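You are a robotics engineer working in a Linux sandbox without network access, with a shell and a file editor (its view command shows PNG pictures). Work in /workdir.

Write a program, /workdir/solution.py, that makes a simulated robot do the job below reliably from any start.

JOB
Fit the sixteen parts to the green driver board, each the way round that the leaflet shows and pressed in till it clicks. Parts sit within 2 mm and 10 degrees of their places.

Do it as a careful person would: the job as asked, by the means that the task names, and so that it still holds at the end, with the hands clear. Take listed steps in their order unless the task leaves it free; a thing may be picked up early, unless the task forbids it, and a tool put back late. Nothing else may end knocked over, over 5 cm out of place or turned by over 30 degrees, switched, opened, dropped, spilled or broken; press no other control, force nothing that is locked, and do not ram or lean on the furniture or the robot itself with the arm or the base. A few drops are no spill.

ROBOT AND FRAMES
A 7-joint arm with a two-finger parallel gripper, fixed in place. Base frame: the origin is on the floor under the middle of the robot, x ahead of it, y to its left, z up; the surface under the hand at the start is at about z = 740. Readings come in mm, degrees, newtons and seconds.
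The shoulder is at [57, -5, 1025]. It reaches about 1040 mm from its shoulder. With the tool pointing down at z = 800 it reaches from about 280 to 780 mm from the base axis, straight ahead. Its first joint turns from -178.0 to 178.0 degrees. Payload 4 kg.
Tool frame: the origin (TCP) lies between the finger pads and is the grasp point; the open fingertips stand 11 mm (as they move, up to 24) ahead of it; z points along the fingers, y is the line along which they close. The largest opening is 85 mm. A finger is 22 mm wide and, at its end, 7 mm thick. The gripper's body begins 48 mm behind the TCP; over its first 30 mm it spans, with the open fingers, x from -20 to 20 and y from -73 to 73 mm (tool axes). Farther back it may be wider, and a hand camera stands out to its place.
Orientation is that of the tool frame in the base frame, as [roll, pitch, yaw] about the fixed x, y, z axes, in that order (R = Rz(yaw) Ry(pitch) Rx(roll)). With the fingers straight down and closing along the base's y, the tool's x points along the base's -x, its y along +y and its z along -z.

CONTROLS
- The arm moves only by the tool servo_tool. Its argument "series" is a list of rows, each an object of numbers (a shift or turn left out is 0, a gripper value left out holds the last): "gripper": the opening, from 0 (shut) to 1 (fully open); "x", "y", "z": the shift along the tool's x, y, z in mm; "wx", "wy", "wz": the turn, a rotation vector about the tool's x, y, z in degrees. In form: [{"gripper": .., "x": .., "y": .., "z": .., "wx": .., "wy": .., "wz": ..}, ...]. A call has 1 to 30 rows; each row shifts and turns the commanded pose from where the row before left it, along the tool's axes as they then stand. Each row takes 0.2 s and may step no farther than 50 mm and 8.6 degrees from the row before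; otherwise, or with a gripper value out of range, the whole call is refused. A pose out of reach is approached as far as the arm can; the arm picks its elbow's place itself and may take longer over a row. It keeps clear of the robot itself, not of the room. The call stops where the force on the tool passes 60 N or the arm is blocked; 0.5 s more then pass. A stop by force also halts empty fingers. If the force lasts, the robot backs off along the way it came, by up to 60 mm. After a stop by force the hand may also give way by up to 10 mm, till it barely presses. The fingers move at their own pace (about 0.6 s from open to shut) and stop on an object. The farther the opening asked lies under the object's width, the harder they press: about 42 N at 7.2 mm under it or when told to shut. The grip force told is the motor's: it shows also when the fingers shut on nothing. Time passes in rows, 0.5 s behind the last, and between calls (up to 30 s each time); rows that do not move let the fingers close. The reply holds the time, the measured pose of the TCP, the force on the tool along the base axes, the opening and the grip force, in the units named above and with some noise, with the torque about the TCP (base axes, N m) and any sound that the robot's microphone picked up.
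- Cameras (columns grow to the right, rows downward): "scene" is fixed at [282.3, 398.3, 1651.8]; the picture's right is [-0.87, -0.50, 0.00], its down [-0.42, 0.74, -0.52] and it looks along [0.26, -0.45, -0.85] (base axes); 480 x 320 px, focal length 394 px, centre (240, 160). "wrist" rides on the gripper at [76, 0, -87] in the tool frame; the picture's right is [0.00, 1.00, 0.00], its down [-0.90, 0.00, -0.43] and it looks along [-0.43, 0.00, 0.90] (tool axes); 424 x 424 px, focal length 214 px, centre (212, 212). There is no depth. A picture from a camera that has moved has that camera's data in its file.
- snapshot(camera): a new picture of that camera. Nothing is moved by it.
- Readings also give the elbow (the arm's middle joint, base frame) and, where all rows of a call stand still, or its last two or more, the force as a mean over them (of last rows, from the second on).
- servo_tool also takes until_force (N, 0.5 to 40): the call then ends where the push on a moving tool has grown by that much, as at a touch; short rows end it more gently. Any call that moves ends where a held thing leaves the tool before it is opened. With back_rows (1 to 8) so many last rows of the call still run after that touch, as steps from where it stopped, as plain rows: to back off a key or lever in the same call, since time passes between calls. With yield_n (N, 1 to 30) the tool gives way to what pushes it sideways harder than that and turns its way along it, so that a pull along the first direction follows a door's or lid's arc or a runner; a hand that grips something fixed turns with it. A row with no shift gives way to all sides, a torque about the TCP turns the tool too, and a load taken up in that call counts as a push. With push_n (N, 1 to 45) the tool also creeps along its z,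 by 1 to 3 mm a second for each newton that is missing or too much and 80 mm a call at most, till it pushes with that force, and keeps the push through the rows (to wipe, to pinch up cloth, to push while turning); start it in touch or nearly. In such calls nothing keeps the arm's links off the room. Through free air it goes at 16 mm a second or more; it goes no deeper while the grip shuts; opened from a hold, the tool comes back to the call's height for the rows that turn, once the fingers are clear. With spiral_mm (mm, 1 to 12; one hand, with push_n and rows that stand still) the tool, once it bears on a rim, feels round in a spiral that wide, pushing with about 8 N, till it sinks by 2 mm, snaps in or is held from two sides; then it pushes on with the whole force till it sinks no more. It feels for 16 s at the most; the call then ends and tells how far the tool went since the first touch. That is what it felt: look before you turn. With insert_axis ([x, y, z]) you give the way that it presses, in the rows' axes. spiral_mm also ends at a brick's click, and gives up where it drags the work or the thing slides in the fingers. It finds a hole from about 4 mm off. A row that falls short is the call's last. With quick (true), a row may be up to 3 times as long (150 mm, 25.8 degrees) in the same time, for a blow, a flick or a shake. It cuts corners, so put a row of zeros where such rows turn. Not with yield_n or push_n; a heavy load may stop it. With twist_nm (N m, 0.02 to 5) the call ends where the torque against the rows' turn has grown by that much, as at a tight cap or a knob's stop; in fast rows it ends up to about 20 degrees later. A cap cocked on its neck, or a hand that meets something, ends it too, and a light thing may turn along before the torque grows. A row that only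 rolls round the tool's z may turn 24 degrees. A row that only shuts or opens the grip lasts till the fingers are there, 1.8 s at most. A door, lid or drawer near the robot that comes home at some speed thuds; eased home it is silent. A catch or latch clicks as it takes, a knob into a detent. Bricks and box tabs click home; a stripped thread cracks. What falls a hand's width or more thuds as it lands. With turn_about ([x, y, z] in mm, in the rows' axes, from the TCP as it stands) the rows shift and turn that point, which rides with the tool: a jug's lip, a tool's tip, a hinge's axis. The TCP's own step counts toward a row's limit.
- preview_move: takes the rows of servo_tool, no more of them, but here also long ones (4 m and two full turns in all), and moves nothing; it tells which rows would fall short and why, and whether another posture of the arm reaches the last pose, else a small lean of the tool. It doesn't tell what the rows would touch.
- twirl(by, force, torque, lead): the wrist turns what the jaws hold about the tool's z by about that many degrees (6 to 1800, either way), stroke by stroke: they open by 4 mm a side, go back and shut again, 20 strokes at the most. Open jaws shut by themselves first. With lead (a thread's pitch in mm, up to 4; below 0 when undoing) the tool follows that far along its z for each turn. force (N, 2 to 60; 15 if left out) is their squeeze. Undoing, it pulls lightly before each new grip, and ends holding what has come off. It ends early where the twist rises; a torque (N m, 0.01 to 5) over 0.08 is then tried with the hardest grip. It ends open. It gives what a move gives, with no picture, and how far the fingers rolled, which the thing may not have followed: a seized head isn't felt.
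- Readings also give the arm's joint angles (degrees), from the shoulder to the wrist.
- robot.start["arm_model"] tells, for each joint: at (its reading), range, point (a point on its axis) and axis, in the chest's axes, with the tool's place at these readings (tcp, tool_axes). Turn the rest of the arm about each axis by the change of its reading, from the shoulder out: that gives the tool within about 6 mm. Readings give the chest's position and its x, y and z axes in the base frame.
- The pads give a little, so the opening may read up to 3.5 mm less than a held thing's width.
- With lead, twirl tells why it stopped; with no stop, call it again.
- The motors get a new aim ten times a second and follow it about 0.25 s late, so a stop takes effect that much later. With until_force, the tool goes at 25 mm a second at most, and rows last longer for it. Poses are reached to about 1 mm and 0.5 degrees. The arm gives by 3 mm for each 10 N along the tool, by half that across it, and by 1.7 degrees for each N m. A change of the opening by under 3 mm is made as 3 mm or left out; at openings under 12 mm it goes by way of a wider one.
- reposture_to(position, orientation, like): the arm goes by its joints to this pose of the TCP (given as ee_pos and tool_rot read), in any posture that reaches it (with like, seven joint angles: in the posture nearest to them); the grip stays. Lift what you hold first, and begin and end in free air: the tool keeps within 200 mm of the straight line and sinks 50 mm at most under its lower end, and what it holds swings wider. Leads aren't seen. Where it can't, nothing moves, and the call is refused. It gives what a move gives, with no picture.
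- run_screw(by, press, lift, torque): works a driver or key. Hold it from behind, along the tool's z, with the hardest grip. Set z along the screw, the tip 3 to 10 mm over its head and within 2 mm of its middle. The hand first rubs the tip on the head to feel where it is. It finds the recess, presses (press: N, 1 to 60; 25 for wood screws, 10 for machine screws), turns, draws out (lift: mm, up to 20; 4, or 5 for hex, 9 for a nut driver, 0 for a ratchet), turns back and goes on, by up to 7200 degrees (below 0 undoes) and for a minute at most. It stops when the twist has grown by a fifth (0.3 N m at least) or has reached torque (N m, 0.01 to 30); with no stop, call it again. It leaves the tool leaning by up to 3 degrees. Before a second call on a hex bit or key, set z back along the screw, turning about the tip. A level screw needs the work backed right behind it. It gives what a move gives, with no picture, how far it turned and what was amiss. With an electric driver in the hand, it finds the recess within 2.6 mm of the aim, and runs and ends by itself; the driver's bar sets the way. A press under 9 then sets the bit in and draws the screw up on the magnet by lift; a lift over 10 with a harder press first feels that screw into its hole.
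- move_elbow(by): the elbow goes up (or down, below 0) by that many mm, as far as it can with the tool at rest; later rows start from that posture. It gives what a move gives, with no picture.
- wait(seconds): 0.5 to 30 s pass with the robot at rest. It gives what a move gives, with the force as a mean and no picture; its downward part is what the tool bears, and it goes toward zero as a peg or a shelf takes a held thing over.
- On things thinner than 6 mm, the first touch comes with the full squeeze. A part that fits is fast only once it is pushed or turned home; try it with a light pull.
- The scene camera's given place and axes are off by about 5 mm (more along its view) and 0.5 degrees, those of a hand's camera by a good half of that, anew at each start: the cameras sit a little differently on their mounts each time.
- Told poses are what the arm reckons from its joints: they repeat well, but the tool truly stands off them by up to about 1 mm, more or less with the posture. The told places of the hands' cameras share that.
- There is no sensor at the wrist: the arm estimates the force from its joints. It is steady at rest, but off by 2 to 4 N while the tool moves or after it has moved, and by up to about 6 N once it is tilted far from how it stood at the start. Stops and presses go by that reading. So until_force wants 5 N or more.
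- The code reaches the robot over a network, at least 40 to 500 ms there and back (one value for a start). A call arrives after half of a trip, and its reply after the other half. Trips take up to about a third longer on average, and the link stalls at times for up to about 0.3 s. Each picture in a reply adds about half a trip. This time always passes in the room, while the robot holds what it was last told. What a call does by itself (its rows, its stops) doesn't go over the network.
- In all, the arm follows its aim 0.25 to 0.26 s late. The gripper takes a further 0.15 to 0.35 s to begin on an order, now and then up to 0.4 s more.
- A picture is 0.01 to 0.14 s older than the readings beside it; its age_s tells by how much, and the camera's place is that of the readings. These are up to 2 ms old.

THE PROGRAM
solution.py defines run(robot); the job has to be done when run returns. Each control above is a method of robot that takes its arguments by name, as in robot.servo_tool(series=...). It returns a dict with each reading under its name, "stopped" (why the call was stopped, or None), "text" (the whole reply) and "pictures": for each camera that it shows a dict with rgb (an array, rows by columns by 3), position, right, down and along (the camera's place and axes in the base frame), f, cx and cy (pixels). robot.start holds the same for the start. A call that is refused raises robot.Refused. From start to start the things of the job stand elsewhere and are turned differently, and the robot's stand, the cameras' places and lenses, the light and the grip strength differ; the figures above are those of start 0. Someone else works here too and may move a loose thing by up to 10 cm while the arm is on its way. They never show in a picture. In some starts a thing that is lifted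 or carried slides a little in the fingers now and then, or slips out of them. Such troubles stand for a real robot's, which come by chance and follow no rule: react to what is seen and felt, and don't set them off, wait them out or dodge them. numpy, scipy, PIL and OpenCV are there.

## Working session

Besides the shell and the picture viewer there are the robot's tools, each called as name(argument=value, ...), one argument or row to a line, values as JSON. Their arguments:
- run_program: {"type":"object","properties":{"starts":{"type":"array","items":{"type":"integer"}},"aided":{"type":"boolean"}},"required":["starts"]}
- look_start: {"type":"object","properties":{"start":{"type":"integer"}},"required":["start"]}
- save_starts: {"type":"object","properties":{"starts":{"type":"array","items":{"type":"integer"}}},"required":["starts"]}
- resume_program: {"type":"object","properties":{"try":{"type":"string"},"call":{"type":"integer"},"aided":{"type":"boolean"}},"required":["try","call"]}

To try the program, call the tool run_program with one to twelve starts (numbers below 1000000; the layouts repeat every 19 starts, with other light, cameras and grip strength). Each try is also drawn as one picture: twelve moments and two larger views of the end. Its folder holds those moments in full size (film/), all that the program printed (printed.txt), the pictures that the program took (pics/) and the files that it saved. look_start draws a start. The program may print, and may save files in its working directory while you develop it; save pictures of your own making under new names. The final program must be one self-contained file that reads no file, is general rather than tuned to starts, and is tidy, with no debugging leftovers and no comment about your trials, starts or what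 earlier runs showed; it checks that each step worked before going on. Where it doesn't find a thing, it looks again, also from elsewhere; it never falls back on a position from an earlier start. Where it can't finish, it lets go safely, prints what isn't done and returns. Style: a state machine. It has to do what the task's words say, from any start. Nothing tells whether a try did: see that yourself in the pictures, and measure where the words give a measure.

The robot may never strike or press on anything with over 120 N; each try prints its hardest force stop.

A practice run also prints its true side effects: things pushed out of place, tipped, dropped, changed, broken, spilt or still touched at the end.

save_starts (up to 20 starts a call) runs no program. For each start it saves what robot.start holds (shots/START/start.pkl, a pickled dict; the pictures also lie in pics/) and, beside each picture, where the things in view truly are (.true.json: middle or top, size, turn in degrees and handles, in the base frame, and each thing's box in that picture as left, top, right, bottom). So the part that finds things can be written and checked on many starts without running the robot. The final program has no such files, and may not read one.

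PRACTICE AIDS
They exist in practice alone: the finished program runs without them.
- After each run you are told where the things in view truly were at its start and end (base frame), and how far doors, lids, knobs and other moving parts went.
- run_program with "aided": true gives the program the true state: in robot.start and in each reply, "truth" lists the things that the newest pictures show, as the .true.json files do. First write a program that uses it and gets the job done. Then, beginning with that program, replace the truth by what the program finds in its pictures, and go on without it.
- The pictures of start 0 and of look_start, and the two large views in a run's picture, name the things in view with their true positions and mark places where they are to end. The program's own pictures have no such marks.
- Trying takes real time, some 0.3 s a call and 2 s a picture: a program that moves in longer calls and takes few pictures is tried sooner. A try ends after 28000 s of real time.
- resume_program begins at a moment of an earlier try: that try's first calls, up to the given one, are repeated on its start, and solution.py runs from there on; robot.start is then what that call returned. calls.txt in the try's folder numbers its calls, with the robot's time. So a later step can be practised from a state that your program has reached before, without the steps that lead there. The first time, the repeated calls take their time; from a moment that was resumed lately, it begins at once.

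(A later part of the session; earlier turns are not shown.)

```bash
cd /workdir && cat src/e_board.py src/f_ground.py src/h_arm.py
```

```text
# --------------------------------------------------------------------------- finding the board

TABLE, TRAY, FOAM, BOARD_TOP = 740.0, 749.0, 755.0, 773.0
CELL = 4.0
FIELD = np.stack(np.meshgrid(np.arange(240, 1040, CELL), np.arange(-680, 800, CELL), indexing="ij"), -1)


def tones(rgb):
    """Log brightness and the two log colour ratios (red and blue against green)."""
    logs = np.log(np.asarray(rgb, "f4") + 14)
    return np.stack([logs.mean(-1), logs[..., 0] - logs[..., 1], logs[..., 2] - logs[..., 1]], -1)


def sample(image, uv):
    return cv2.remap(image, (uv - 0.5).astype("f4"), None, cv2.INTER_LINEAR)


def from_above(views, z, test):
    """For each cell of the field at height z, the share of the views in which its colour passes the test."""
    votes = weights = 1e-3
    for view in views:
        uv, depth = view.project(np.dstack([FIELD, np.full(FIELD.shape[:2], z)]))
        clear = (~grow(np.isfinite(view.fingers), 6)).astype("f4")
        weight = sample(clear, uv) * (depth > 50) * (200 / np.maximum(depth, 50)) ** 2
        votes = votes + weight * sample(test(tones(blur(view.rgb, 1))).astype("f4"), uv)
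        weights = weights + weight
    return (votes / (weights + 0.02)).astype("f4")


def best_match(image, boxes, yaws, reach):
    """Where a pattern of weighted rectangles (weight, x, y, half x, half y) fits the field best: place, yaw, score."""
    steps = np.arange(-(reach // CELL), reach // CELL + 1) * CELL
    grid = np.stack(np.meshgrid(steps, steps, indexing="ij"), -1)
    best = (None, None, -math.inf)
    for yaw in yaws:
        local, pattern = grid @ turn(yaw * Z)[:2, :2], 0
        for weight, *box in boxes:
            pattern = pattern + weight * np.clip((box[2:] - np.abs(local - box[:2])) / CELL + 0.5, 0, 1).prod(-1)
        scores = cv2.filter2D(image, -1, pattern.astype("f4"), borderType=cv2.BORDER_CONSTANT) / np.maximum(pattern, 0).sum()
        cell = np.unravel_index(scores.argmax(), scores.shape)
        if scores[cell] > best[2]:
            best = (FIELD[cell], yaw, scores[cell])
    return best


def is_green(tone):
    return (tone[..., 1] < -0.15) & (tone[..., 2] < -0.1)


def spot_board(views):
    """The rough pose of the board, from its green with the sockets as holes in it; None if it is not in the views."""
    green = from_above(views, BOARD_TOP - 5, is_green)
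    boxes = [(2, 0, 0, 108, 70), (-1, 0, 0, 122, 84)]
    boxes += [(-3, *s.mouth.t[:2], *s.shape.hi[:2]) for s in SOCKETS if s.kind != "plug"]
    _, yaw, _ = best_match(green, boxes, range(0, 360, 6), 150)
    place, yaw, score = best_match(green, boxes, yaw + np.arange(-4, 5), 150)
    return Pose(turn(yaw * Z), (*place, BOARD_TOP)) if score > 0.3 else None


def sockets_in_view(view, board):
    """The sockets whose middles the view shows, the nearest first."""
    uv, depth = view.project(board @ np.array([s.mouth.t for s in SOCKETS]))
    inside = ((uv > 0) & (uv < view.size)).all(1) & (depth < 300)
    return [SOCKETS[i] for i in np.argsort(depth) if inside[i] and view.fingers[int(uv[i, 1]), int(uv[i, 0])] > depth[i]]


def outline_equations(view, board, socket, fitted, others, reach=14):
    """Normal equations of a socket's twist from where its outline matches a hole in the green, within reach pixels."""
    pose = board @ socket.mouth
    bodies = [(socket.shape, pose)] + ([(SHAPES[socket.kind], board @ fitted[socket])] if socket in fitted else [])
    window = socket.shape.window(view, pose, 2 * reach)
    if window is None or socket.kind == "plug":
        return None
    crop = np.s_[window[1]:window[3], window[0]:window[2]]
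    body = np.any([shape.draw(view, at, window)[0] >= 0 for shape, at in bodies], 0)
    clear = ~grow(np.isfinite(view.nearest(others, window)), 3)
    if (body & clear).sum() < 0.6 * body.sum() or not body.any():
        return None
    holes = np.where(is_green(tones(blur(view.rgb[crop], 0.8))), -1, 1) * clear
    pattern = 2.0 * body - grow(body, 4)
    scores = cv2.matchTemplate(np.pad(holes, reach).astype("f4"), pattern.astype("f4"), cv2.TM_CCORR)
    scores = blur(scores, 1.2)
    offset = np.array(np.unravel_index(scores.argmax(), scores.shape))[::-1] - reach
    uv, depth = view.project(pose.t)
    xy = (uv - view.centre) / view.f
    slopes = np.hstack([(view.camera.R[:, :2] - np.outer(view.camera.R[:, 2], xy)).T * view.f / depth, np.zeros((2, 3))])
    return slopes, offset


def fit_board(views, board, softs, fitted={}, others=(), calibrate=False, limit=10):
    """Refines the board's pose and, if asked, the camera's mount. Gives the pose, the mount and the mean misfit.

    Each entry of softs is one step: a blur for a fit of the sockets' faces, or None for a match of their outlines.
    fitted maps a socket to the pose of its part on the board, and others are the shapes and poses of things in the way.
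    """
    mount, misfits = views[0].mount, [1.0]
    for soft in softs:
        prior = np.diag([0.05] * 3 + [300.0] * 3 + ([0.05] * 3 + [1e4] * 3) * calibrate)
        bodies = [(SHAPES[s.kind], board @ pose) for s, pose in fitted.items()] + list(others)
        matrix, vector, misfits, rows, offsets = prior.copy(), np.zeros(len(prior)), [1.0], [], []
        for view in views:
            sockets = sorted(sockets_in_view(view, board), key=lambda s: s in fitted)
            for socket in sockets[:limit] if soft else sockets:
                pose = board @ socket.mouth
                chain = lever(board.t, pose.t)
                if calibrate:
                    chain = np.hstack([chain, -lever(view.camera.t, pose.t) @ np.kron(np.eye(2), view.told.R)])
                if soft is None:
                    if match := outline_equations(view, board, socket, fitted, others):
                        rows.append(match[0] @ chain)
                        offsets.append(match[1])
                elif patch := patch_of(view, socket.shape, pose, bodies, soft, stiffness=2 + 4 * soft ** 2):
                    a, b = patch.equations()
                    matrix += chain.T @ a @ chain
                    vector += chain.T @ b
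                    misfits.append(patch.misfit)
            if calibrate and soft and view in views[:5]:
                pads = patch_of(view, pad_shape(view.gap), view.tool, [(link_shape(view.gap), view.tool)], soft, stiffness=2 + 4 * soft ** 2, fingers=False)
                chain = np.hstack([np.zeros((6, 6)), -lever(view.camera.t, view.tool.t) @ np.kron(np.eye(2), view.told.R)])
                a, b = pads.equations()
                matrix += chain.T @ a @ chain
                vector += chain.T @ b
        step = np.linalg.solve(matrix, vector)
        for scale in (8, 4, 2, 1.5, 1.5) if rows else ():
            weights = 1 / (1 + ((offsets - np.array(rows) @ step) ** 2).sum(1) / scale ** 2)
            step = np.linalg.solve(prior + np.einsum("n,nij,nik->jk", weights, rows, rows), np.einsum("n,nij,ni->j", weights, rows, offsets))
        board = board.nudged(step[:6])
        if calibrate:
            mount = mount.nudged(step[6:])
            for view in views:
                view.remount(mount)
    return board, mount, float(np.median(misfits))


# --------------------------------------------------------------------------- the ground that the parts lie on
#
# The tray's and the leaflet's frames lie on the table, with x away from the robot.

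PADS = [((-111, 112.5), (160, 324.5)), ((-74.5, 112.5), (-320, -160))]
HOLDERS = [((80, 92), (-299, -281)), ((14.5, 26.5), (-292, -268)), ((-45.5, -33.5), (-292, -268))]
TRAY_SHAPE = Shape([Solid("white", 150, 350, (0, TRAY - TABLE)), *[Solid("red", x, y, (0, FOAM - TABLE)) for x, y in PADS],
                    *[Solid("red", x, y, (0, FOAM + 7 - TABLE)) for x, y in HOLDERS]])
LEAFLET_SHAPE = Shape([Solid("white", (0, 20), 216, (0, 300))])
LEAFLET_LEAN = 29
TABLE_TOP = ((-350, 330), (-640, 600))


def is_pink(tone):
    return (tone[..., 1] > 0.08) & (tone[..., 2] > -0.14)


def is_pale(tone):
    return (tone[..., 0] > 4.85) & (tone[..., 2] > -0.2)


def is_cloth(tone):
    return (tone[..., 1] < -0.35) & (tone[..., 2] > 0.1)


def find_tray(views):
    """The tray's pose, from its two pink pads; None if they are not in the views."""
    boxes = [(weight, np.mean(x), np.mean(y), np.ptp(x) / 2 + rim, np.ptp(y) / 2 + rim) for x, y in PADS for weight, rim in ((2, 0), (-1, 16))]
    place, yaw, score = best_match(from_above(views, FOAM, is_pink), boxes, range(-12, 13, 2), 360)
    if score < 0.4:
        return None
    steps = np.linspace(0.05, 0.95, 14)[:, None]
    rims = [np.array([[x[i], y[j], FOAM - TABLE] for i, j in ((0, 0), (1, 0), (1, 1), (0, 1), (0, 0))]) for x, y in PADS]
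    points = np.array([a + steps * (b - a) for rim in rims for a, b in zip(rim, rim[1:])])
    outward = np.array([np.cross(unit(side[1] - side[0]), Z) for side in points])[:, None]
    reds = [tones(blur(view.rgb, 0.7))[..., :2].sum(2) for view in views]

    def frame(p):
        return Pose(turn(p[2] / 5 * Z), (*p[:2], TABLE))

    def dullness(p, reach):
        total = 0
        for view, red in zip(views, reds):
            inner, outer = (view.project(frame(p) @ (points + side * reach * outward))[0] for side in (-1, 1))
            shown = np.minimum(*(sample(np.isinf(view.fingers).astype("f4"), uv) for uv in (inner, outer))) > 0.99
            total -= np.clip(sample(red, inner) - sample(red, outer), 0, 0.3)[shown].sum()
        return total

    best = np.array([*place, 5 * yaw])
    for reach in (5, 1.5):
        best = optimize.minimize(dullness, best, (reach,), "Nelder-Mead", options={
            "initial_simplex": best + reach * np.vstack([np.zeros(3), np.eye(3)]), "xatol": 0.15, "fatol": 1}).x
    return frame(best)


def find_leaflet(views, tray):
    """The pose of the leaflet that leans behind the tray; None if it is not in the views."""
    pale = from_above(views, TABLE, is_pale)
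    pale[(FIELD - tray.t[:2]) @ tray.R[:2, 0] < TRAY_SHAPE.hi[0] + 10] = 0
    place, yaw, score = best_match(pale, [(2, 10, 0, 10, 210), (-1, 2, 0, 18, 240)], range(-16, 17), 260)
    return Pose(turn(yaw * Z) @ turn(LEAFLET_LEAN * Y), (*place, TABLE)) if score > 0.4 else None


class Relief:
    """The height of everything on the table, on a grid of 1 mm."""

    ORIGIN, SIZE = FIELD[0, 0].astype(int), tuple(int(n * CELL) for n in FIELD.shape[:2])

    def __init__(self, heights):
        self.heights = heights

    def with_bodies(self, bodies):
        heights = self.heights.copy()
        for shape, pose in bodies:
            points, middle, distance = pose @ shape.tips, pose @ shape.middle, 100 * shape.radius
            lo = np.maximum(points.min(0)[:2].astype(int) - 1 - self.ORIGIN, 0)
            hi = np.minimum(points.max(0)[:2].astype(int) + 2 - self.ORIGIN, self.SIZE)
            if (hi > lo).all():
                lens = Lens(Pose(np.c_[Y, X, -Z], middle + distance * Z), distance, self.SIZE)
                lens.centre = (middle[:2] - self.ORIGIN + 0.5)[::-1]
                area = heights[lo[0]:hi[0], lo[1]:hi[1]]
                np.maximum(area, middle[2] + distance - shape.draw(lens, pose, (*lo[::-1], *hi[::-1]))[1], out=area)
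        return Relief(heights)

    def widened(self, margin):
        return Relief(cv2.dilate(self.heights, cv2.getStructuringElement(cv2.MORPH_ELLIPSE, (2 * margin + 1,) * 2)))

    def under(self, points):
        cell = np.clip(np.rint(points[..., :2]).astype(int) - self.ORIGIN, 0, np.subtract(self.SIZE, 1))
        return self.heights[cell[..., 0], cell[..., 1]]

    def clearance(self, points):
        """How far the lowest of these points (along the last axis but one) is above the relief."""
        return (points[..., 2] - self.under(points)).min(-1)


class Ground:
    """What stands fixed on the table: the tray, the leaflet and the cloth."""

    def __init__(self, views, tray, leaflet):
        self.tray, self.leaflet = tray, leaflet
        cloth = cv2.morphologyEx((from_above(views, TABLE + 10, is_cloth) > 0.5).astype("u1"), cv2.MORPH_OPEN, np.ones((9, 9), "u1"))
        cloth = grow(cloth, 4)
        local = (FIELD - tray.t[:2]) @ tray.R[:2, :2]
        behind = (FIELD - leaflet.t[:2]) @ np.c_[unit(leaflet.R[:2, 0]), leaflet.R[:2, 1]]
        on_table = np.all([(lo < local[..., i]) & (local[..., i] < hi) for i, (lo, hi) in enumerate(TABLE_TOP)], 0)
        self.open = on_table & ~cloth & ~((behind[..., 0] > 0) & (np.abs(behind[..., 1]) < LEAFLET_SHAPE.hi[1]))
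        heights = np.where(local[..., 1] > TABLE_TOP[1][1], 2000, np.where(cloth, TABLE + 25, TABLE)).astype("f4")
        relief = Relief(np.kron(heights, np.ones((int(CELL),) * 2, "f4")))
        self.relief = relief.with_bodies([(TRAY_SHAPE, tray), (LEAFLET_SHAPE, leaflet)])

    def is_open(self, points):
        """Whether a part could lie at these places."""
        cell = np.rint((points[..., :2] - FIELD[0, 0]) / CELL).astype(int)
        inside = ((cell >= 0) & (cell < FIELD.shape[:2])).all(-1)
        return inside & self.open[cell[..., 0] * inside, cell[..., 1] * inside]
# --------------------------------------------------------------------------- the arm

UPPER_ARM, FOREARM, HAND = 421.0, 314.4, 309.5
SHOULDER = np.array([60.0, 0.0, 1025.0])
LIMITS = np.array([175, 126, 175, 145, 175, 117, 175.0])
SWIVELS = np.array([0, 10, -10, 20, -20, 32, -32, 45, -45.0])


def signed_angle(a, b, axis):
    return np.degrees(np.arctan2((np.cross(a, b) * axis).sum(-1), (a * b).sum(-1)))


def posture(tool):
    """Joint angles that reach this pose and how awkward they are, or (None, inf) if there are none."""
    wrist = tool.t - HAND * tool.R[:, 2]
    span = np.linalg.norm(wrist - SHOULDER)
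    if not 290 < span < 726:
        return None, math.inf
    line = (wrist - SHOULDER) / span
    up = unit(Z - line * line[2])
    along = (UPPER_ARM ** 2 - FOREARM ** 2 + span ** 2) / (2 * span)
    swivel = np.radians(SWIVELS)[:, None]
    upper = line * along + math.sqrt(UPPER_ARM ** 2 - along ** 2) * (np.cos(swivel) * up + np.sin(swivel) * np.cross(up, line))
    upper, fore = upper / UPPER_ARM, (line * span - upper) / FOREARM
    hand = tool.R[:, 2]
    shoulder_axis, elbow_axis, wrist_axis = np.cross(Z, upper), np.cross(upper, fore), np.cross(fore, hand)
    joints = np.c_[np.degrees(np.arctan2(upper[:, 1], upper[:, 0])), np.degrees(np.arccos(upper[:, 2])),
                   signed_angle(shoulder_axis, elbow_axis, -upper), np.degrees(np.arccos((upper * fore).sum(1))),
                   signed_angle(elbow_axis, wrist_axis, -fore), np.degrees(np.arccos(np.clip(fore @ hand, -1, 1))),
                   signed_angle(wrist_axis, -tool.R[:, 1], -hand)]
    flipped = joints.copy()
    flipped[:, [4, 6]] -= 180 * np.sign(joints[:, [4, 6]])
    flipped[:, 5] *= -1
    joints = np.vstack([joints, flipped])
    room = LIMITS - np.abs(joints)
    cost = (np.tile(SWIVELS / 32, 2) ** 2 + (np.maximum(25 - room, 0) ** 2).sum(1) / 15 ** 2 + (joints[:, 4] / 110) ** 4
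            + (np.maximum(30 - np.abs(joints[:, 5]), 0) / 12) ** 2 + (np.maximum(15 - joints[:, 1], 0) / 10) ** 2
            + (max(span - 690, 0) / 25) ** 2)
    cost[room.min(1) < 5] = math.inf
    best = cost.argmin()
    return (joints[best], cost[best]) if np.isfinite(cost[best]) else (None, math.inf)


def pointing_down(yaw, lean=0.0, bearing=0.0):
    """Tool axes: fingers down and the camera on the side of yaw, then the fingers leant towards bearing."""
    return turn(lean * (turn(bearing * Z) @ -Y)) @ turn(yaw * Z) @ np.diag([1.0, -1.0, -1.0])


def bearing_of(point):
    return math.degrees(math.atan2(point[1], point[0] - SHOULDER[0]))
```

```bash
cd /workdir && cat src/g_parts.py dev/lib.py dev/p9.py dev/p2.py dev/p3.py
```

```text
# --------------------------------------------------------------------------- finding the parts

TONE_LOW, TONE_STEP, TONE_BINS = np.float32([2.6, -1.4, -1.8]), np.float32([0.1, 0.05, 0.05]), (32, 64, 64)
RANDOM = np.random.default_rng(0)


def tone_bins(rgb):
    cell = np.clip(((tones(rgb) - TONE_LOW) / TONE_STEP).astype("i4"), 0, np.subtract(TONE_BINS, 1))
    return (cell[..., 0] * TONE_BINS[1] + cell[..., 1]) * TONE_BINS[2] + cell[..., 2]


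def tone_counts(bins, sigma):
    counts = np.bincount(bins.ravel(), minlength=math.prod(TONE_BINS)).astype("f4")
    return ndimage.gaussian_filter(counts.reshape(TONE_BINS), sigma, truncate=3).ravel()


@functools.cache
def tone_spread(colour, count=60000):
    """How often a colour shows in each tone: under shade, glare, colour cast and blur with its neighbours."""
    rng = np.random.default_rng(0)
    lit = colour * np.exp(rng.normal(-0.03, 0.3, (count, 1)) + rng.normal(0, 0.045, (count, 3)))
    glare = np.where(rng.random((count, 1)) < 0.1, rng.uniform(0, 220, (count, 1)), rng.exponential(10, (count, 1)))
    rgb = (lit ** 2.2 + glare ** 2.2) ** (1 / 2.2)
    share = rng.uniform(0, 0.4, (count, 1)) * (rng.random((count, 1)) < 0.25)
    rgb += share * (rng.uniform(20, 200, (count, 1)) * np.exp(rng.normal(0, 0.15, (count, 3))) - rgb)
    return tone_counts(tone_bins(np.clip(rgb + rng.normal(0, 2, (count, 3)), 0, 255)), (0.8, 1.2, 1.2)) / count


def plain_areas(view, pixels):
    """The pixels of smooth areas that are larger than any part."""
    tone = blur(tones(view.rgb), 1)
    slope = sum(cv2.Sobel(tone, cv2.CV_32F, dx, dy, ksize=1, scale=0.5) ** 2 for dx, dy in ((1, 0), (0, 1))).sum(2)
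    smooth = slope < max(0.03 ** 2, 5 * np.median(slope))
    _, labels = cv2.connectedComponents(cv2.erode(smooth.astype("u1"), np.ones((3, 3), "u1")), connectivity=4)
    depth = (view.camera.t[2] - TRAY) / np.maximum(-view.rays(pixels)[..., 2], 0.3)
    areas = np.bincount(labels.ravel(), ((depth / view.f) ** 2).ravel())
    return grow((labels > 0) & (areas > 1800)[labels], 1)


MAT, WOOD, CLOTH = (98, 98, 98), (200, 160, 108), (45, 120, 175)
REGION_COLOURS = [[MAT, WOOD], [MAT, WOOD, CLOTH], [(160, 176, 188)], [(230, 168, 172)], [(95, 96, 100), COLOURS["black"]], [(60, 116, 74)]]


class Evidence:
    """For each pixel of a view and each material, the log odds that it shows that material rather than what should be there.

    The ground falls into regions: open table, the rest of the room, tray, foam, the board's base and its green top.
    """

    def __init__(self, view, ground, board, bodies):
        self.view, whole = view, (0, 0, *view.size)
        bins = tone_bins(view.rgb)
        pixels = np.dstack(np.meshgrid(*(np.arange(n) + 0.5 for n in view.size)))
        region = np.where(ground.is_open(view.on_level(pixels, TABLE + 5)) & (view.rays(pixels)[..., 2] < 0), 0, 1)
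        for shape, pose, numbers in ((TRAY_SHAPE, ground.tray, (2, 3)), (BOARD_SHAPE, board, (4, 5))):
            label = shape.draw(view, pose, whole)[0]
            region = np.where(label < 0, region, np.where(label < FACES, *numbers))
        known, nearest = np.full(bins.shape, -1), np.full(bins.shape, np.inf, "f4")
        for shape, pose in bodies:
            if window := shape.window(view, pose, 1):
                crop = np.s_[window[1]:window[3], window[0]:window[2]]
                label, depth = shape.draw(view, pose, window)
                known[crop] = np.where(depth < nearest[crop], shape.material[label], known[crop])
                nearest[crop] = np.minimum(nearest[crop], depth)
        self.blind = grow(np.isfinite(view.fingers), 2)
        plain = plain_areas(view, pixels) & ~self.blind
        expected = 0
        for number, colours in enumerate(REGION_COLOURS):
            chosen = bins[(region == number) & ~self.blind & (known < 0) & (plain | (number in (1, 4, 5)))]
            spread = np.mean([tone_spread(colour) for colour in colours], 0)
            if len(chosen) > 200:
                spread = 0.1 * spread + 0.9 * (tone_counts(chosen, (1.2, 0.8, 0.8)) + 1500 * spread) / (len(chosen) + 1500)
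            expected = expected + blur((region == number).astype("f4"), 2) * spread[bins]
        likely = np.array([tone_spread(colour)[bins] for colour in COLOURS.values()])
        for number in np.unique(known[known >= 0]):
            expected = np.maximum(expected, 1.5 * likely[number] * grow(known == number, 1))
        anything = likely.mean(0) + 1e-9
        self.odds = np.log((0.87 * likely + 0.03 * anything + 0.1 * expected) / (0.9 * expected + 0.1 * anything))
        self.odds = np.minimum(self.odds, np.where(plain, np.float32(0), np.float32(2.3)))
        self.odds[:, self.blind] = 0
        self.odds[:, [0, -1]] = self.odds[:, :, [0, -1]] = 0
        self.softened = {}

    def soft(self, sigma):
        if sigma not in self.softened:
            self.softened[sigma] = np.array([blur(odds, sigma) for odds in self.odds])
        return self.softened[sigma]


def sphere(count):
    z, bearing = 1 - (2 * np.arange(count) + 1) / count, np.arange(count) * math.pi * (3 - math.sqrt(5))
    return np.c_[np.sqrt(1 - z * z) * np.cos(bearing), np.sqrt(1 - z * z) * np.sin(bearing), z]


SIGHT_LINES = sphere(200)


@functools.cache
def skin(kind, count=360):
    """For each line of sight: points on the part's visible surface, their materials and the area that they cover."""
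    shape, points, materials, areas = SHAPES[kind], [], [], []
    for line in SIGHT_LINES:
        lens = Lens(Pose(swing(Z, -line), shape.middle + 300 * line), 300 * 28 / shape.radius, (56, 56))
        label, depth = shape.draw(lens, Pose(), (0, 0, 56, 56))
        rows, columns = np.nonzero(label >= 0)
        chosen = (np.arange(count) * 0.618034 % 1 * len(rows)).astype(int)
        areas.append(len(rows) * (shape.radius / 28) ** 2)
        rows, columns = rows[chosen], columns[chosen]
        points.append(lens.camera.t + lens.rays(np.c_[columns, rows] + 0.5) * depth[rows, columns, None] - shape.middle)
        materials.append(shape.material[label[rows, columns]])
    return np.array(points, "f4").transpose(0, 2, 1), np.array(materials, "i4"), np.array(areas)


def support(kind, evidences, axes, middles, sigma, count):
    """The log odds, times mm^2 and as a mean over the views, for the part with these axes and middles."""
    points, materials, areas = skin(kind)
    total = 0
    for evidence in evidences:
        view = evidence.view
        line = (np.einsum("nij,ni->nj", axes, view.camera.t - middles) @ SIGHT_LINES.T).argmax(1)
        q = (view.camera.R.T @ axes).astype("f4") @ points[line, :, :count] + ((middles - view.camera.t) @ view.camera.R).astype("f4")[..., None]
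        scale = np.float32(view.f) / np.maximum(q[:, 2], 1)
        u, v = (np.clip((q[:, i] * scale + np.float32(view.centre[i])).astype("i4"), 0, view.size[i] - 1) for i in (0, 1))
        odds = evidence.soft(sigma).ravel()[(materials[line, :count] * view.size[1] + v) * view.size[0] + u]
        total = total + odds.mean(1) * areas[line]
    return total / len(evidences)


@functools.cache
def rests(kind):
    """The directions, in the part's frame, that can point down while it rests on a level ground."""
    shape, downs = SHAPES[kind], []
    for plane in sorted(shape.hull.equations, key=lambda e: -(e[:3] @ shape.middle + e[3])):
        foot = shape.middle - (plane[:3] @ shape.middle + plane[3]) * plane[:3]
        if (shape.hull.equations @ np.append(foot, 1)).max() < 0.6 and all(angle_between(plane[:3], d) > 30 for d in downs):
            downs.append(plane[:3])
    return np.array(downs)


CUBE_TURNS = Rotation.create_group("O").as_matrix()


def strain(kind, axes, middles, relief):
    """The share of their support that poses lose by floating, sinking in or not resting on a face."""
    shape = SHAPES[kind]
    tips = (shape.tips - shape.middle) @ axes.transpose(0, 2, 1) + middles[:, None]
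    floor = relief.under(tips)
    level = np.ptp(floor, axis=1) < 1
    gap = np.abs((tips[..., 2] - floor).min(1))
    lean = np.degrees(np.arccos(np.minimum(-axes[:, 2] @ rests(kind).T, 1).max(1)))
    if kind == "capacitor":
        lean = np.minimum(lean, np.degrees(np.arcsin(np.minimum(np.abs(axes[:, 2, 2]), 1))))
    return np.where(level, 0.02, 0.008) * np.clip(gap - 0.7, 0, 5) + np.where(level, 0.008, 0.001) * np.clip(lean - 1, 0, 15)


def climb(kind, evidences, relief, axes, middles, stages):
    """Random hill climbing on many poses at once. Gives the distinct ones, the best first, with their scores."""
    for parents, shift, angle, sigma, count in stages:
        axes, middles = axes[:parents], middles[:parents]
        for _ in range(2):
            children = 5 + 150 // len(axes)
            noise = RANDOM.normal(size=(len(axes), children, 6)) * (np.arange(children) > 0)[:, None]
            noise[:, ::2, 2:5] *= 0.2
            tried_axes = Rotation.from_rotvec(noise[..., 3:].reshape(-1, 3) * angle, degrees=True).as_matrix() @ np.repeat(axes, children, 0)
            tried_middles = (middles[:, None] + noise[..., :3] * shift).reshape(-1, 3)
            scores = support(kind, evidences, tried_axes, tried_middles, sigma, count)
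            scores -= np.abs(scores) * strain(kind, tried_axes, tried_middles, relief)
            best = scores.reshape(-1, children).argmax(1) + children * np.arange(len(axes))
            best = best[np.argsort(-scores[best])]
            axes, middles, scores = tried_axes[best], tried_middles[best], scores[best]
        likeness = np.max([np.einsum("aij,bij->ab", axes, axes @ twin) for twin in twins(kind)], 0)
        alike = np.triu(likeness > 1 + 2 * math.cos(math.radians(14)), 1).any(0)
        axes, middles, scores = axes[~alike], middles[~alike], scores[~alike]
    return axes, middles, scores


def settled(kind, axes, middles, relief):
    """The middles at which parts with these axes touch the relief."""
    tips = (SHAPES[kind].tips - SHAPES[kind].middle) @ axes.transpose(0, 2, 1) + middles[:, None]
    return middles - np.clip(relief.clearance(tips), -30, 30)[:, None] * Z


def search(kind, evidences, place, relief):
    """Likely axes and middles of this kind of part near a place, the best first, with their scores."""
    axes = np.array([turn(yaw * Z) @ swing(down, -Z) for down in rests(kind) for yaw in range(0, 360, 24)])
    middles = settled(kind, axes, np.tile(place, (len(axes), 1)), relief)
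    return climb(kind, evidences, relief, axes, middles, ((200, 4, 6, 2.5, 40), (50, 3, 9, 2.5, 55), (24, 2, 8, 1.2, 89), (12, 1.2, 5, 1.2, 89)))


def locate(kind, evidences, axes, middles, relief, others):
    """Tries the best poses of a search every way round and fits them to the views. Gives sightings, the best first."""
    shape, views = SHAPES[kind], [evidence.view for evidence in evidences]
    turns = [turn(roll * Z) @ flip for roll in range(0, 360, 30) for flip in (np.eye(3), turn(180 * X))] if kind == "capacitor" else CUBE_TURNS
    turned, places = (axes[:2, None] @ turns).reshape(-1, 3, 3), np.repeat(middles[:2], len(turns), 0)
    axes, middles = np.vstack([axes, turned]), np.vstack([middles, (places + settled(kind, turned, places, relief)) / 2])
    axes, middles, scores = climb(kind, evidences, relief, axes, middles, ((99, 1.2, 4, 1.2, 89), (28, 0.8, 4, 0.6, 144), (20, 0.4, 2, 0.6, 144)))
    poses = [Pose(R, t - R @ shape.middle) for R, t, score in zip(axes, middles, scores) if score >= scores[0] - 0.2 * abs(scores[0])]
    for count, softs in ((12, (1.6, 1.1, 0.8)), (3, (1.4, 1.0, 0.8, 0.7, 0.7))):
        sightings = [Sighting(kind, *refine(kind, views, pose, others, softs), evidences, relief) for pose in poses[:count]]
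        sightings.sort(key=lambda s: -s.rating)
        poses = [s.pose for i, s in enumerate(sightings) if not any(s.matches(other) for other in sightings[:i])]
    return sightings


class Sighting:
    """A part as the pictures show it: its pose, how well that is known and how well it fits."""

    def __init__(self, kind, pose, information, misfit, evidences, relief):
        self.kind, self.pose, self.information, self.misfit = kind, pose, information, misfit
        self.shape, self.middle = SHAPES[kind], pose @ SHAPES[kind].middle
        self.support = float(support(kind, evidences, pose.R[None], self.middle[None], 0.6, 360)[0])
        self.rating = self.support * (1 - strain(kind, pose.R[None], self.middle[None], relief)[0] / 2) * (0.2 / (misfit + 0.03)) ** 0.25

    def is_real(self):
        return self.support > 0.1 * skin(self.kind)[2].mean()

    def overlaps(self, other):
        return any((a.shape.hull.equations @ np.append(a.pose.inv() @ b.middle, 1)).max() < 2 for a, b in ((self, other), (other, self)))

    def matches(self, other):
        return min(self.pose.angle_to(other.pose @ Pose(twin)) for twin in twins(self.kind)) < 14


def refine(kind, views, pose, others=(), softs=(1.6, 1.2, 0.9, 0.7, 0.7), prior=None):
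    """Fits the part's faces to the views. Gives the pose, its information matrix and the misfit.

    prior is a pose and its information matrix, for twists about that pose's origin.
    """
    for soft in softs:
        matrix, vector, misfits = np.diag([0.3] * 3 + [60.0] * 3), np.zeros(6), []
        if prior:
            matrix = matrix + prior[1]
            vector += prior[1] @ np.r_[prior[0].t - pose.t, np.radians(turn_of(prior[0].R @ pose.R.T))]
        for view in views:
            if patch := patch_of(view, SHAPES[kind], pose, others, soft, stiffness=1 + 3 * soft ** 2):
                a, b = patch.equations()
                matrix, vector = matrix + a, vector + b
                misfits.append(patch.misfit)
        pose = pose.nudged(np.linalg.solve(matrix, vector))
    return pose, matrix, float(np.mean(misfits or [9]))


@functools.cache
def main_materials(kind):
    shares = np.bincount(skin(kind)[1].ravel()) / skin(kind)[1].size
    return np.nonzero(shares > 0.1)[0]


def showing(evidences, place, count):
    """The nearest views that show this place."""
    found = []
    for evidence in evidences:
        uv, depth = evidence.view.project(place)
        if depth > 40 and ((uv > 8) & (uv + 8 < evidence.view.size)).all() and not evidence.blind[int(uv[1]), int(uv[0])]:
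            found.append((np.linalg.norm(place - evidence.view.camera.t), evidence))
    return [evidence for _, evidence in sorted(found, key=lambda f: f[0])[:count]]


def spot_parts(evidences, wanted, ground, relief):
    """Rough sightings of the wanted kinds of part (a count for each) that are not yet explained in the views."""
    field = np.dstack([FIELD, relief.under(FIELD) + 6])
    projections = [evidence.view.project(field) for evidence in evidences]
    weights = [sample((~e.blind).astype("f4"), uv) * (depth > 40) * (200 / np.maximum(depth, 150)) ** 3 for e, (uv, depth) in zip(evidences, projections)]
    options = []
    for kind, count in wanted.items():
        odds = sum(weight * sample(blur(e.odds[main_materials(kind)].max(0), 2.5), uv) for e, (uv, _), weight in zip(evidences, projections, weights))
        odds = np.where(ground.open & (sum(weights) > 0.05), odds / (sum(weights) + 0.05), -9).astype("f4")
        peaks = np.argwhere((odds == cv2.dilate(odds, np.ones((7, 7), "u1"))) & (odds > -0.7))
        for cell in sorted(map(tuple, peaks), key=lambda cell: -odds[cell])[:count + 3]:
            if near := showing(evidences, field[cell], 3):
                axes, middles, _ = search(kind, near, field[cell], relief)
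                options.append(Sighting(kind, Pose(axes[0], middles[0] - axes[0] @ SHAPES[kind].middle), None, 0.17, near, relief))
    found = []
    for option in sorted(options, key=lambda s: -s.support):
        if option.is_real() and sum(s.kind == option.kind for s in found) < wanted[option.kind] and not any(map(option.overlaps, found)):
            found.append(option)
    return found
import glob,os,pickle,json,sys,time
os.environ.setdefault('OPENBLAS_NUM_THREADS','1')
for _f in sorted(glob.glob('/workdir/src/*.py')): exec(compile(open(_f).read(),_f,'exec'))
def overlay(view,shape,pose,half=36,scale=4,col=(255,255,0),rot=False):
    uv,_=view.project(pose@shape.middle);l,t=(uv-half).astype(int)
    pad=cv2.copyMakeBorder(view.rgb,200,200,200,200,0);l=int(np.clip(l,-190,540));t=int(np.clip(t,-190,540))
    im=cv2.resize((255*(pad[t+200:t+200+2*half,l+200:l+200+2*half]/255.)**.8).astype('u1'),None,fx=scale,fy=scale,interpolation=cv2.INTER_CUBIC)
    class V:pass
    v=Lens(view.camera,view.f*scale,(1,1));v.centre=(view.centre-(l,t))*scale
    lab,_=shape.draw(v,pose,(0,0,im.shape[1],im.shape[0]))
    rnd=np.array([s.form=='round' for s in shape.solids]+[False])[lab//FACES]&(lab%FACES>1);lab=np.where(rnd,lab//FACES*FACES+2,lab)
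    pins=np.array([bool(s.pins) for s in shape.solids]+[False])[lab//FACES];lab=np.where(pins,lab//FACES*FACES,lab)
    e=(lab!=np.roll(lab,1,0))|(lab!=np.roll(lab,1,1));im[e]=(im[e]*.5+np.array(col)*.5).astype('u1')
    return im[::-1,::-1] if rot else im
def sheet(ims,n,name,size=None):
    if size: ims=[cv2.resize(i,(size,size),interpolation=cv2.INTER_AREA) if i.shape[:2]!=(size,size) else i for i in ims]
    ims=list(ims)+[ims[0]*0]*(-len(ims)%n)
    cv2.imwrite(f'/workdir/pics/{name}.png',np.vstack([np.hstack(ims[i:i+n]) for i in range(0,len(ims),n)])[...,::-1])
def text(im,s,y=12):
    im=np.ascontiguousarray(im);cv2.putText(im,s,(2,y),0,.42,(0,0,0),3);cv2.putText(im,s,(2,y),0,.42,(255,255,255),1);return im
np.set_printoptions(precision=2,suppress=True,linewidth=170)
def load(d):
    D=pickle.load(open(d+'/log.pkl','rb'))
    for l in D['log']:
        if l['pic']['rgb'].ndim<3: l['pic']['rgb']=cv2.imdecode(l['pic']['rgb'],1)
    return D
def mosaic(views,z,x0=380,x1=1000,y0=-560,y1=700,s=1.2):
    yy,xx=np.meshgrid(np.arange(y1,y0,-1/s),np.arange(x1,x0,-1/s));W=np.dstack([xx,yy,xx*0+z]);best=xx*0;out=np.zeros((*xx.shape,3),'u1')
    for v in views:
        uv,d=v.project(W);u,w=(uv-.5).astype('f4').transpose(2,0,1)
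        ok=cv2.remap((~grow(np.isfinite(v.fingers),6)).astype('u1'),u,w,0)>0;sc=ok/np.linalg.norm(W-v.camera.t,axis=-1)
        m=sc>best;out[m]=cv2.remap(v.rgb,u,w,cv2.INTER_CUBIC)[m];best=np.maximum(best,sc)
    return out
DATA={int(d.split('start')[1]):d for d in glob.glob('/workdir/runs/00[789]_start*')}
KIND={'controller module':'controller','pulse timer chip':'chip','power module':'power module','capacitor':'capacitor','motor driver':'driver','terminal plug':'plug','relay':'relay','red fuse':'red fuse','yellow fuse':'yellow fuse'}
def pmap(f,xs):
    import multiprocessing as mp
    with mp.get_context('fork').Pool(2) as p: return p.map(f,xs,1)
def pk(p): return (p.R,p.t)
def outline(view,bodies,scale=2,im=None,col=(255,255,0)):
    if im is None: im=cv2.resize((255*(view.rgb/255.)**.8).astype('u1'),None,fx=scale,fy=scale,interpolation=cv2.INTER_CUBIC)
    v=Lens(view.camera,view.f*scale,im.shape[1::-1]);v.centre=view.centre*scale
    for sh,p in bodies:
        w=sh.window(v,p,2)
        if w is None: continue
        m=(sh.draw(v,p,w)[0]>=0).astype('u1');e=m>cv2.erode(m,np.ones((3,3),'u1'));c=im[w[1]:w[3],w[0]:w[2]];c[e]=(c[e]*.4+np.array(col)*.6).astype('u1')
    return im
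def calib(s,_c={}):
    if not _c:_c.update(pickle.load(open('/workdir/dev/cal2.pkl','rb')))
    return [Pose(*p) for p in _c[s]]
def world(s):
    D=load(DATA[s]);b,m=calib(s);vs=[View(l['pic'],l['gap'],m) for l in D['log'] if l['tag']=='survey'];T=find_tray(vs);G=Ground(vs,T,find_leaflet(vs,T))
    socks=[(k.shape,b@k.mouth) for k in SOCKETS];rel=G.relief.with_bodies([(BOARD_SHAPE,b)]+socks);close={}
    for l in D['log']:
        if isinstance(l['tag'],tuple): close.setdefault(l['tag'],[]).append(View(l['pic'],l['gap'],m))
    return D,b,vs,G,socks,rel,close
def instances(kind):
    M={}
    for o in pickle.load(open('/workdir/dev/inst.pkl','rb')):
        if o['k']==kind:
            m=M.setdefault(o['s'],calib(o['s'])[1]);yield o,[View({**p,'rgb':cv2.imdecode(p['rgb'],1)},g,m) for p,g in o['views']],Pose(*o['pose'])
from lib import *
import collections
def f(s):
    D,b,vs,G,socks,rel,close=world(s);t0=time.process_time();want=collections.Counter(k.kind for k in SOCKETS);found=[]
    for rnd in range(3):
        E=[Evidence(v,G,b,socks+[(x.shape,x.pose) for x in found]) for v in vs];new=spot_parts(E,want,G,rel);found+=new;want-=collections.Counter(x.kind for x in new)
        if not want or not new:break
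    T=[(KIND[n],np.array(P)) for n,P in close];msg=[];st=[];ims=[]
    for k,P in T:
        d=min([np.linalg.norm((x.middle-P)[:2]) for x in found if x.kind==k]+[999])
        if d>17: msg.append('MISS %s %s'%(k,P));ims+=[text(overlay(e.view,SHAPES[k],Pose(t=P-SHAPES[k].middle),half=30,scale=3,col=(0,0,0)),'%d miss %s'%(s,k)) for e in showing(E,P,2)]
    for x in found:
        d=min([np.linalg.norm((x.middle-P)[:2]) for k,P in T if x.kind==k]+[999]);r=x.support/skin(x.kind)[2].mean()
        if d>17: msg.append('FALSE %s %s %.2f'%(x.kind,x.middle.round(),r));ims+=[text(overlay(e.view,x.shape,x.pose,half=30,scale=3),'%d false %s'%(s,x.kind)) for e in showing(E,x.middle,2)]
        else: st.append((x.kind,d,r))
    print(s,rnd,round(time.process_time()-t0,1),*msg,flush=True);return st,ims
R=pmap(f,sorted(DATA));S=[x for r in R for x in r[0]]
for k in SHAPES: print(k,np.percentile([x[1] for x in S if x[0]==k],[50,100]),np.percentile([x[2] for x in S if x[0]==k],[0,10,50]))
sheet([i for r in R for i in r[1]][:48],8,'a')
from lib import *
def f(s):
    D,b,vs,G,socks,rel,close=world(s);out=[];rng=np.random.default_rng(s)
    for (name,P),views in close.items():
        k=KIND[name]
        if len(sys.argv)>1 and k not in sys.argv[1:]:continue
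        P=np.array(P);T=([t for t in D['truth'] if t['name']==name and np.allclose(t['centre'],P)]+[None])[0];t0=time.process_time()
        E=[Evidence(v,G,b,socks) for v in views];t1=time.process_time()
        c=search(k,E,P+rng.normal(0,3,3),rel);t2=time.process_time()
        res=[(x.rating,x.support,x.misfit,pk(x.pose)) for x in locate(k,E,*c[:2],rel,socks)];t3=time.process_time();q=Pose(*res[0][3])
        out.append(dict(s=s,k=k,P=P,T=T,res=res,dt=(t1-t0,t2-t1,t3-t2),ims=[overlay(v,SHAPES[k],q,half=int(SHAPES[k].radius*214/v.project(q.t)[1]+6),scale=3) for v in views]))
    return out
R=[r for o in pmap(f,sorted(DATA)) for r in o];pickle.dump(R,open('dev/p2.pkl','wb'))
print(np.mean([r['dt'] for r in R],0))
from lib import *
R=pickle.load(open('dev/p2.pkl','rb'));bad=[];import collections;st=collections.defaultdict(list)
for r in R:
    k=r['k'];q=Pose(*r['res'][0][3]);T=r['T'];tilt=angle_between(q.R[:,2],Z);e=q@SHAPES[k].middle-r['P']
    dt=tilt-T['tilt'] if T else 0;dy=0
    if T and T['tilt']<30:
        per=180 if k=='relay' else 360;dy=(math.degrees(math.atan2(q.R[1,0],q.R[0,0]))-T['yaw']+per/2)%per-per/2
    sym=lambda a,b:min(a.angle_to(b),a.angle_to(b@Pose(turn(180*Z))) if k=='relay' or 'fuse' in k else 999)
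    alt=max([x[0] for x in r['res'][1:] if sym(q,Pose(*x[3]))>20]+[0])
    if (T and np.linalg.norm(e)>3.5) or abs(dt)>5 or abs(dy)>6: bad.append(r);print(r['s'],k,e,'tilt',round(tilt),T and T['tilt'],round(dy),[np.round(x[:3],2).tolist() for x in r['res']])
    elif T: st[k].append((*e,dt,dy,r['res'][0][0],r['res'][0][0]-r['res'][0][1],r['res'][0][2],(r['res'][0][0]-alt)/r['res'][0][0]))
for k,v in st.items(): v=np.array(v);print(k[:6],len(v),'sd',v[:,:5].std(0),'z',v[:,2].mean().round(1),'score',np.percentile(v[:,5],[0,50]).round(),'gain',v[:,6].mean().round(),'mis',np.percentile(v[:,7],[50,100]),'margin',np.percentile(v[:,8],[0,10,50]))
if bad: sheet([text(cv2.resize(i,(150,150)),'%d %s'%(r['s'],r['k'])) for r in bad[:24] for i in (r['ims']*3)[:3]],9,'a')
```

```bash
cd /workdir && cat dev/xa.py dev/x3.py dev/e5.py; ls runs pics | head -80
```

```text
LOG=open('x.txt','w')
def say(*a): print(*a,file=LOG,flush=True)
np.set_printoptions(precision=1,suppress=True,linewidth=170)
def gval(gap): return float(np.interp(gap,[0,5.9,10.1,16.8,26.1,37.8,50.7,67.9,84.6],[0,.06,.12,.2,.3,.45,.6,.8,1]))
class A:
    def __init__(s,r): s.r=r;s.last=r.start;s.log=[];s.aim=s.meas()
    def meas(s): return Pose(Rotation.from_euler('xyz',s.last['tool_rot'],degrees=True).as_matrix(),s.last['ee_pos'])
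    def rep(s,tag):
        l=s.last;m=s.meas();extra={k:v for k,v in l.items() if k not in('t','ee_pos','tool_rot','force','moment','finger_gap','grasp_force','joint angles','elbow','chest position','chest axes','stopped','text','pictures','truth',"joints allow a turn about the tool's z of",'arm_model','mean force')}
        say(' ',tag,'t%.1f'%l['t'],m.t,'off',m.t-s.aim.t,round(m.angle_to(s.aim),1),'F',np.array(l['force']),'gap',l['finger_gap'],l['grasp_force'],l['stopped'] or '',extra or '')
    def repost(s,p):
        j,c=posture(p)
        try: s.last=s.r.reposture_to(position=p.t.tolist(),orientation=Rotation.from_matrix(p.R).as_euler('xyz',degrees=True).tolist(),like=j.tolist())
        except s.r.Refused as e: say('REFUSED',e,p.t,j);return False
        s.aim=p
        if s.last['stopped']: s.rep('STOP repost');s.sync()
        return not s.last['stopped']
    def line(s,p,step=45,still=0,grip=None,**kw):
        w=turn_of(s.aim.R.T@p.R);d=p.t-s.aim.t;n=max(1,int(math.ceil(max(np.linalg.norm(d)/step,np.linalg.norm(w)/8))));rows=[];R=s.aim.R
        for k in range(n):
            rows.append(dict(zip(('x','y','z','wx','wy','wz'),np.r_[R.T@d/n,w/n].tolist())));R=R@turn(w/n)
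        if grip is not None: rows[0]['gripper']=gval(grip)
        s.last=s.r.servo_tool(series=rows+[{'x':0.}]*still,**kw);s.aim=p
        if s.last['stopped']: s.rep('STOP line');s.sync()
        return not s.last['stopped']
    def sync(s): s.aim=s.meas()
    def grip(s,gap): s.last=s.r.servo_tool(series=[{'gripper':gval(gap)}])
    def hold(s,n=3,**kw): s.last=s.r.servo_tool(series=[{'x':0.}]*n,**kw)
    def snap(s,tag,cam='wrist'):
        o=s.r.snapshot(camera=cam);s.log.append(dict(tag=tag,pic={**o['pictures'][cam],'rgb':cv2.imencode('.png',o['pictures'][cam]['rgb'])[1]},gap=s.last['finger_gap'],truth=o.get('truth')));return o
    def save(s):
        import pickle;pickle.dump(dict(log=s.log,truth=s.r.start.get('truth')),open('log.pkl','wb'))
NAMES={'controller module':'ctrl','pulse timer chip':'chip','power module':'power','capacitor':'cap','motor driver':'drv','terminal plug':'plug','relay':'relay','red fuse':'fuse','yellow fuse':'fuseY'}
SOCKS=dict(ctrl=[(-81,44)],chip=[(-25,44)],power=[(33,44)],cap=[(85,46)],fuse=[(67,14)],fuseY=[(95,14)],drv=[(x,-10) for x in(-89,-49,-9,31)],plug=[(x,-54) for x in(-89,-49,-9,31)],relay=[(81,-18),(81,-54)])
MID=dict(ctrl=(-1.1,0),plug=(0,-1.1))
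def upright(t):
    k=NAMES[t['name']];R=turn(Z*t['yaw']);return Pose(R,np.r_[t['centre'][:2],t['foot_top_z'][0]]-R@np.r_[MID.get(k,(0,0)),0])
def brief(t): return (t['name'][:9],t['centre'],t['yaw'],t['tilt'],t['foot_top_z'])
def run(robot):
    a=A(robot);truth=robot.start['truth'];B=[t for t in truth if t['name']=='driver board'][0]
    socks={k:list(v) for k,v in SOCKS.items()}
    G=dict(ctrl=(Y,18.2,4.5,(0,0),11.3),chip=(Y,14,4.5,(0,0),10.5),power=(Y,20.4,4.5,(0,0),17),drv=(X,15.4,4.5,(0,0),20.5),plug=(X,15.6,9,(0,-1.1),0),relay=(Y,12.8,14,(0,0),0))
    def near(o,S): return [brief(x) for x in o['truth'] if np.linalg.norm(np.array(x['centre'])-S)<30 or x['name']=='driver board']
    for k in G:
      for t in [t for t in truth if NAMES.get(t['name'])==k and t['tilt']<3][:2]:
        BP=Pose(turn(Z*B['yaw']),np.r_[B['centre'][:2],773])
        P=upright(t);ax,w,h,c,top=G[k];S=BP@Pose(t=(*socks[k].pop(0),-7));say(k,brief(t),'->',S.t)
        opts=[(Pose(np.c_[np.cross(s*ax,-Z),s*ax,-Z]@turn(Y*l),(*c,h+11*abs(math.sin(math.radians(l)))))@Pose(t=(0,0,-pad_tip(w))),l) for s in(1,-1) for l in (0,8,-8,15,-15,22,-22)]
        cost=lambda g:posture((P@g[0]).shifted(Z*50))[1]+posture((S@g[0]).shifted(Z*50))[1]+abs(g[1])
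        g=min(opts,key=cost)
        if not np.isfinite(cost(g)):say('unreachable');continue
        say('lean',g[1]);g=g[0]
        if not a.repost((P@g).shifted(Z*50)):continue
        a.grip(w+14);a.line((P@g).shifted(Z*20));a.line(P@g,step=8,still=1);a.grip(0);a.rep('shut')
        if a.last['finger_gap']<5 or not a.line((P@g).shifted(Z*50),step=20):a.line(a.aim.shifted(Z*40));continue
        o=a.snap('held '+k);say('in hand',[((a.meas()@g.inv()).inv()@np.array(x['centre']),x['tilt']) for x in o['truth'] if np.linalg.norm(np.array(x['centre'])-a.aim.t)<35])
        if not a.repost((S@g).shifted(Z*50)):continue
        a.line((S@g).shifted(Z*12),step=20,still=2);o=a.snap('above '+k);say('in hand',[((a.meas()@g.inv()).inv()@np.array(x['centre']),x['tilt']) for x in o['truth'] if np.linalg.norm(np.array(x['centre'])-a.aim.t)<35 and x['name']!='driver board'])
        a.line((S@g).shifted(Z*8),still=1);t0=a.last['t']
        a.hold(10,push_n=10 if top else 26,spiral_mm=3,insert_axis=(a.aim.R.T@-Z).tolist());a.rep('spiral');say('  depth',(a.meas()@g.inv()).t[2]-S.t[2],'dt',a.last['t']-t0)
        a.sync();a.hold(2);a.rep('after')
        a.grip(w+8);a.sync();a.line(a.aim.shifted(Z*30),step=10,still=1);o=a.snap('after '+k);say(near(o,S.t))
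        if top:
            T=Pose(np.c_[np.cross(a.aim.R[:,1],-Z),a.aim.R[:,1],-Z],np.r_[a.aim.t[:2]*0+S.t[:2],S.t[2]+top+24+12]);a.line(T);a.grip(0);a.line(T.shifted(Z*-7),still=1)
            for f in (12,17,22,27,32):
                a.hold(10,push_n=f);say('  press',f,np.array(a.last['force']),'depth',a.meas().t[2]-24-top-S.t[2],a.last.get('heard'),a.last['stopped'])
                if a.last.get('heard'):break
            a.sync();a.line(a.aim.shifted(Z*40),step=10,still=1);a.rep('up40');a.grip(60);o=a.snap('pressed '+k);say(near(o,S.t))
        B=([x for x in o['truth'] if x['name']=='driver board']+[B])[0]
        a.line(a.aim.shifted(Z*20));a.save()
class A:
    def __init__(s,r): s.r=r;s.last=r.start;s.log=[];s.aim=s.meas()
    def meas(s): return Pose(Rotation.from_euler('xyz',s.last['tool_rot'],degrees=True).as_matrix(),s.last['ee_pos'])
    def repost(s,p):
        j,c=posture(p);t0=s.last['t']
        try: s.last=s.r.reposture_to(position=p.t.tolist(),orientation=Rotation.from_matrix(p.R).as_euler('xyz',degrees=True).tolist(),like=j.tolist())
        except s.r.Refused as e: print('REFUSED',e,p.t,j);return False
        s.aim=p;m=s.meas()
        0 and print('rp',round(s.last['t']-t0,1),np.round(m.t-p.t,1),round(m.angle_to(p),1),np.round(j),np.round(s.last['joint angles']-j),s.last['stopped'] or '');return True
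    def line(s,p):
        w=turn_of(s.aim.R.T@p.R);d=p.t-s.aim.t;n=max(1,int(math.ceil(max(np.linalg.norm(d)/45,np.linalg.norm(w)/8))));rows=[];R=s.aim.R
        for k in range(n):
            rows.append(dict(zip(('x','y','z','wx','wy','wz'),np.r_[R.T@d/n,w/n].tolist())));R=R@turn(w/n)
        s.last=s.r.servo_tool(series=rows);s.aim=p;m=s.meas()
        if np.linalg.norm(m.t-p.t)>8: print('line off',np.round(m.t-p.t,1),s.last['stopped'])
    def snap(s,tag,cam='wrist'):
        o=s.r.snapshot(camera=cam);s.log.append(dict(tag=tag,pic=o['pictures'][cam],gap=s.last['finger_gap']));return o
GP=np.vstack([corners((-11,-58,-30),(11,58,11)),corners((-20,-73,-90),(20,73,-25)),corners((60,-16,-120),(98,16,-85)),corners((-55,-45,-300),(80,45,-120))])
def look_poses(P,n,rng,zs):
    cands=[];b=bearing_of(P)
    for lean in (0,15,30):
        for yaw in np.arange(0,360,30)+rng.uniform(0,30):
            for dip in (0,14):
                R=pointing_down(yaw,lean,b)@turn(Y*-dip)
                ray=(R@CAMERA_IN_TOOL.R)@unit(np.array([0,rng.uniform(-.25,.05),1]))
                if ray[2]>-.6: continue
                low=((GP-CAMERA_IN_TOOL.t)@R.T)[:,2].min();d=(zs-low-P[2])/-ray[2]
                T=Pose(R,P-ray*d-R@CAMERA_IN_TOOL.t);W=T@GP
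                if (W[:,0]>825+.55*(W[:,2]-740)).any() or d>230: continue
                j,c=posture(T)
                if c<3:cands.append((T,ray,d/60+c*.3))
    out=[]
    for k in range(n):
        if not cands:break
        i=min(range(len(cands)),key=lambda i:cands[i][2]+sum(3*math.exp(-(angle_between(cands[i][1],o[1])/40)**2) for o in out));out.append(cands.pop(i))
    return [o[0] for o in out]
def run(robot):
    a=A(robot);rng=np.random.default_rng(int(abs(robot.start['ee_pos'][0])*10));truth=robot.start['truth']
    for x,lean,ys in ((550,0,(-330,-60,210,480)),(650,15,(360,100,-160,-380)),(770,25,(-260,-30,200,430))):
        for y in ys:
            R=pointing_down(0,lean,0);T=Pose(R,np.array([x,y,1000])-R@CAMERA_IN_TOOL.t)
            a.repost(T) if len(a.log)==0 else a.line(T)
            a.snap('survey')
    a.snap('scene','scene')
    best=(0,None)
    for l in a.log[:12]:
        v=View(l['pic'],85);im=blur(v.rgb.astype('f4'),1.5);s=(im[...,1]-im[...,2])/(im[...,1]+20)+.8*(im[...,1]/(im[...,0]+1)).clip(0,.85)+im[...,0]/1500
        s[im[...,0]<im[...,1]]=0
        uv=np.dstack(np.meshgrid(np.arange(424),np.arange(424)))+.5;W=v.on_level(uv,753)
        B=[t for t in truth if t['name']=='driver board'][0];q=(v.on_level(uv,770)-B['centre'])@turn(Z*B['yaw'])
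        s[((abs(q[...,0])<112)&(abs(q[...,1])<75))|(W[...,0]>860)|(W[...,0]<420)|(W[...,1]>100)|(W[...,1]<-520)]=0
        i=np.unravel_index(s.argmax(),s.shape)
        if s[i]>best[0]:best=(s[i],W[i])
    things=[(t['name'],np.array(t['centre'])) for t in truth]+[('yellow fuse',best[1])];print('yellow',best)
    B=np.array(B['centre'])
    for k in range(5):
        R=pointing_down(bearing_of(B)-140+70*k,rng.uniform(5,22),bearing_of(B));ray=(R@CAMERA_IN_TOOL.R)@unit(np.array([0,-.3,1]))
        T=Pose(R,B-ray*(185-25*(k%2))/-ray[2]-R@CAMERA_IN_TOOL.t)
        if posture(T)[0] is not None and (T@GP)[:,2].min()>800 and a.repost(T):a.snap('board')
    things.sort(key=lambda t:t[1][1])
    for k,(name,P) in enumerate(things):
        if name=='driver board':continue
        for T in sorted(look_poses(P,3,rng,803),key=lambda T:posture(T)[0][6]*(-1)**k):
            if (a.aim@GP)[:,2].min()<830:a.line(a.aim.shifted(Z*35))
            U=T.shifted(Z*35);j,c=posture(U)
            if j is None:continue
            if a.repost(U): a.line(T);a.snap((name,tuple(P)))
    for l in a.log: l['pic']={**l['pic'],'rgb':cv2.imencode('.png',l['pic']['rgb'])[1]}
    import pickle;pickle.dump(dict(log=a.log,truth=truth),open('log.pkl','wb'))
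pics:
a.png
b.png
c.png
d.png
m0.png
m1.png
p0.png
p1.png
p2.png

runs:
002_start1
003_start0
004_start0
005_start0
006_start0
007_start22
007_start24
008_start19
008_start20
008_start21
008_start23
008_start25
008_start26
008_start27
008_start28
008_start29
009_start30
009_start31
009_start32
009_start33
009_start34
009_start35
009_start36
009_start37
010_start0
011_start0
012_start0
012_start1
012_start7
013_start0
013_start7
```

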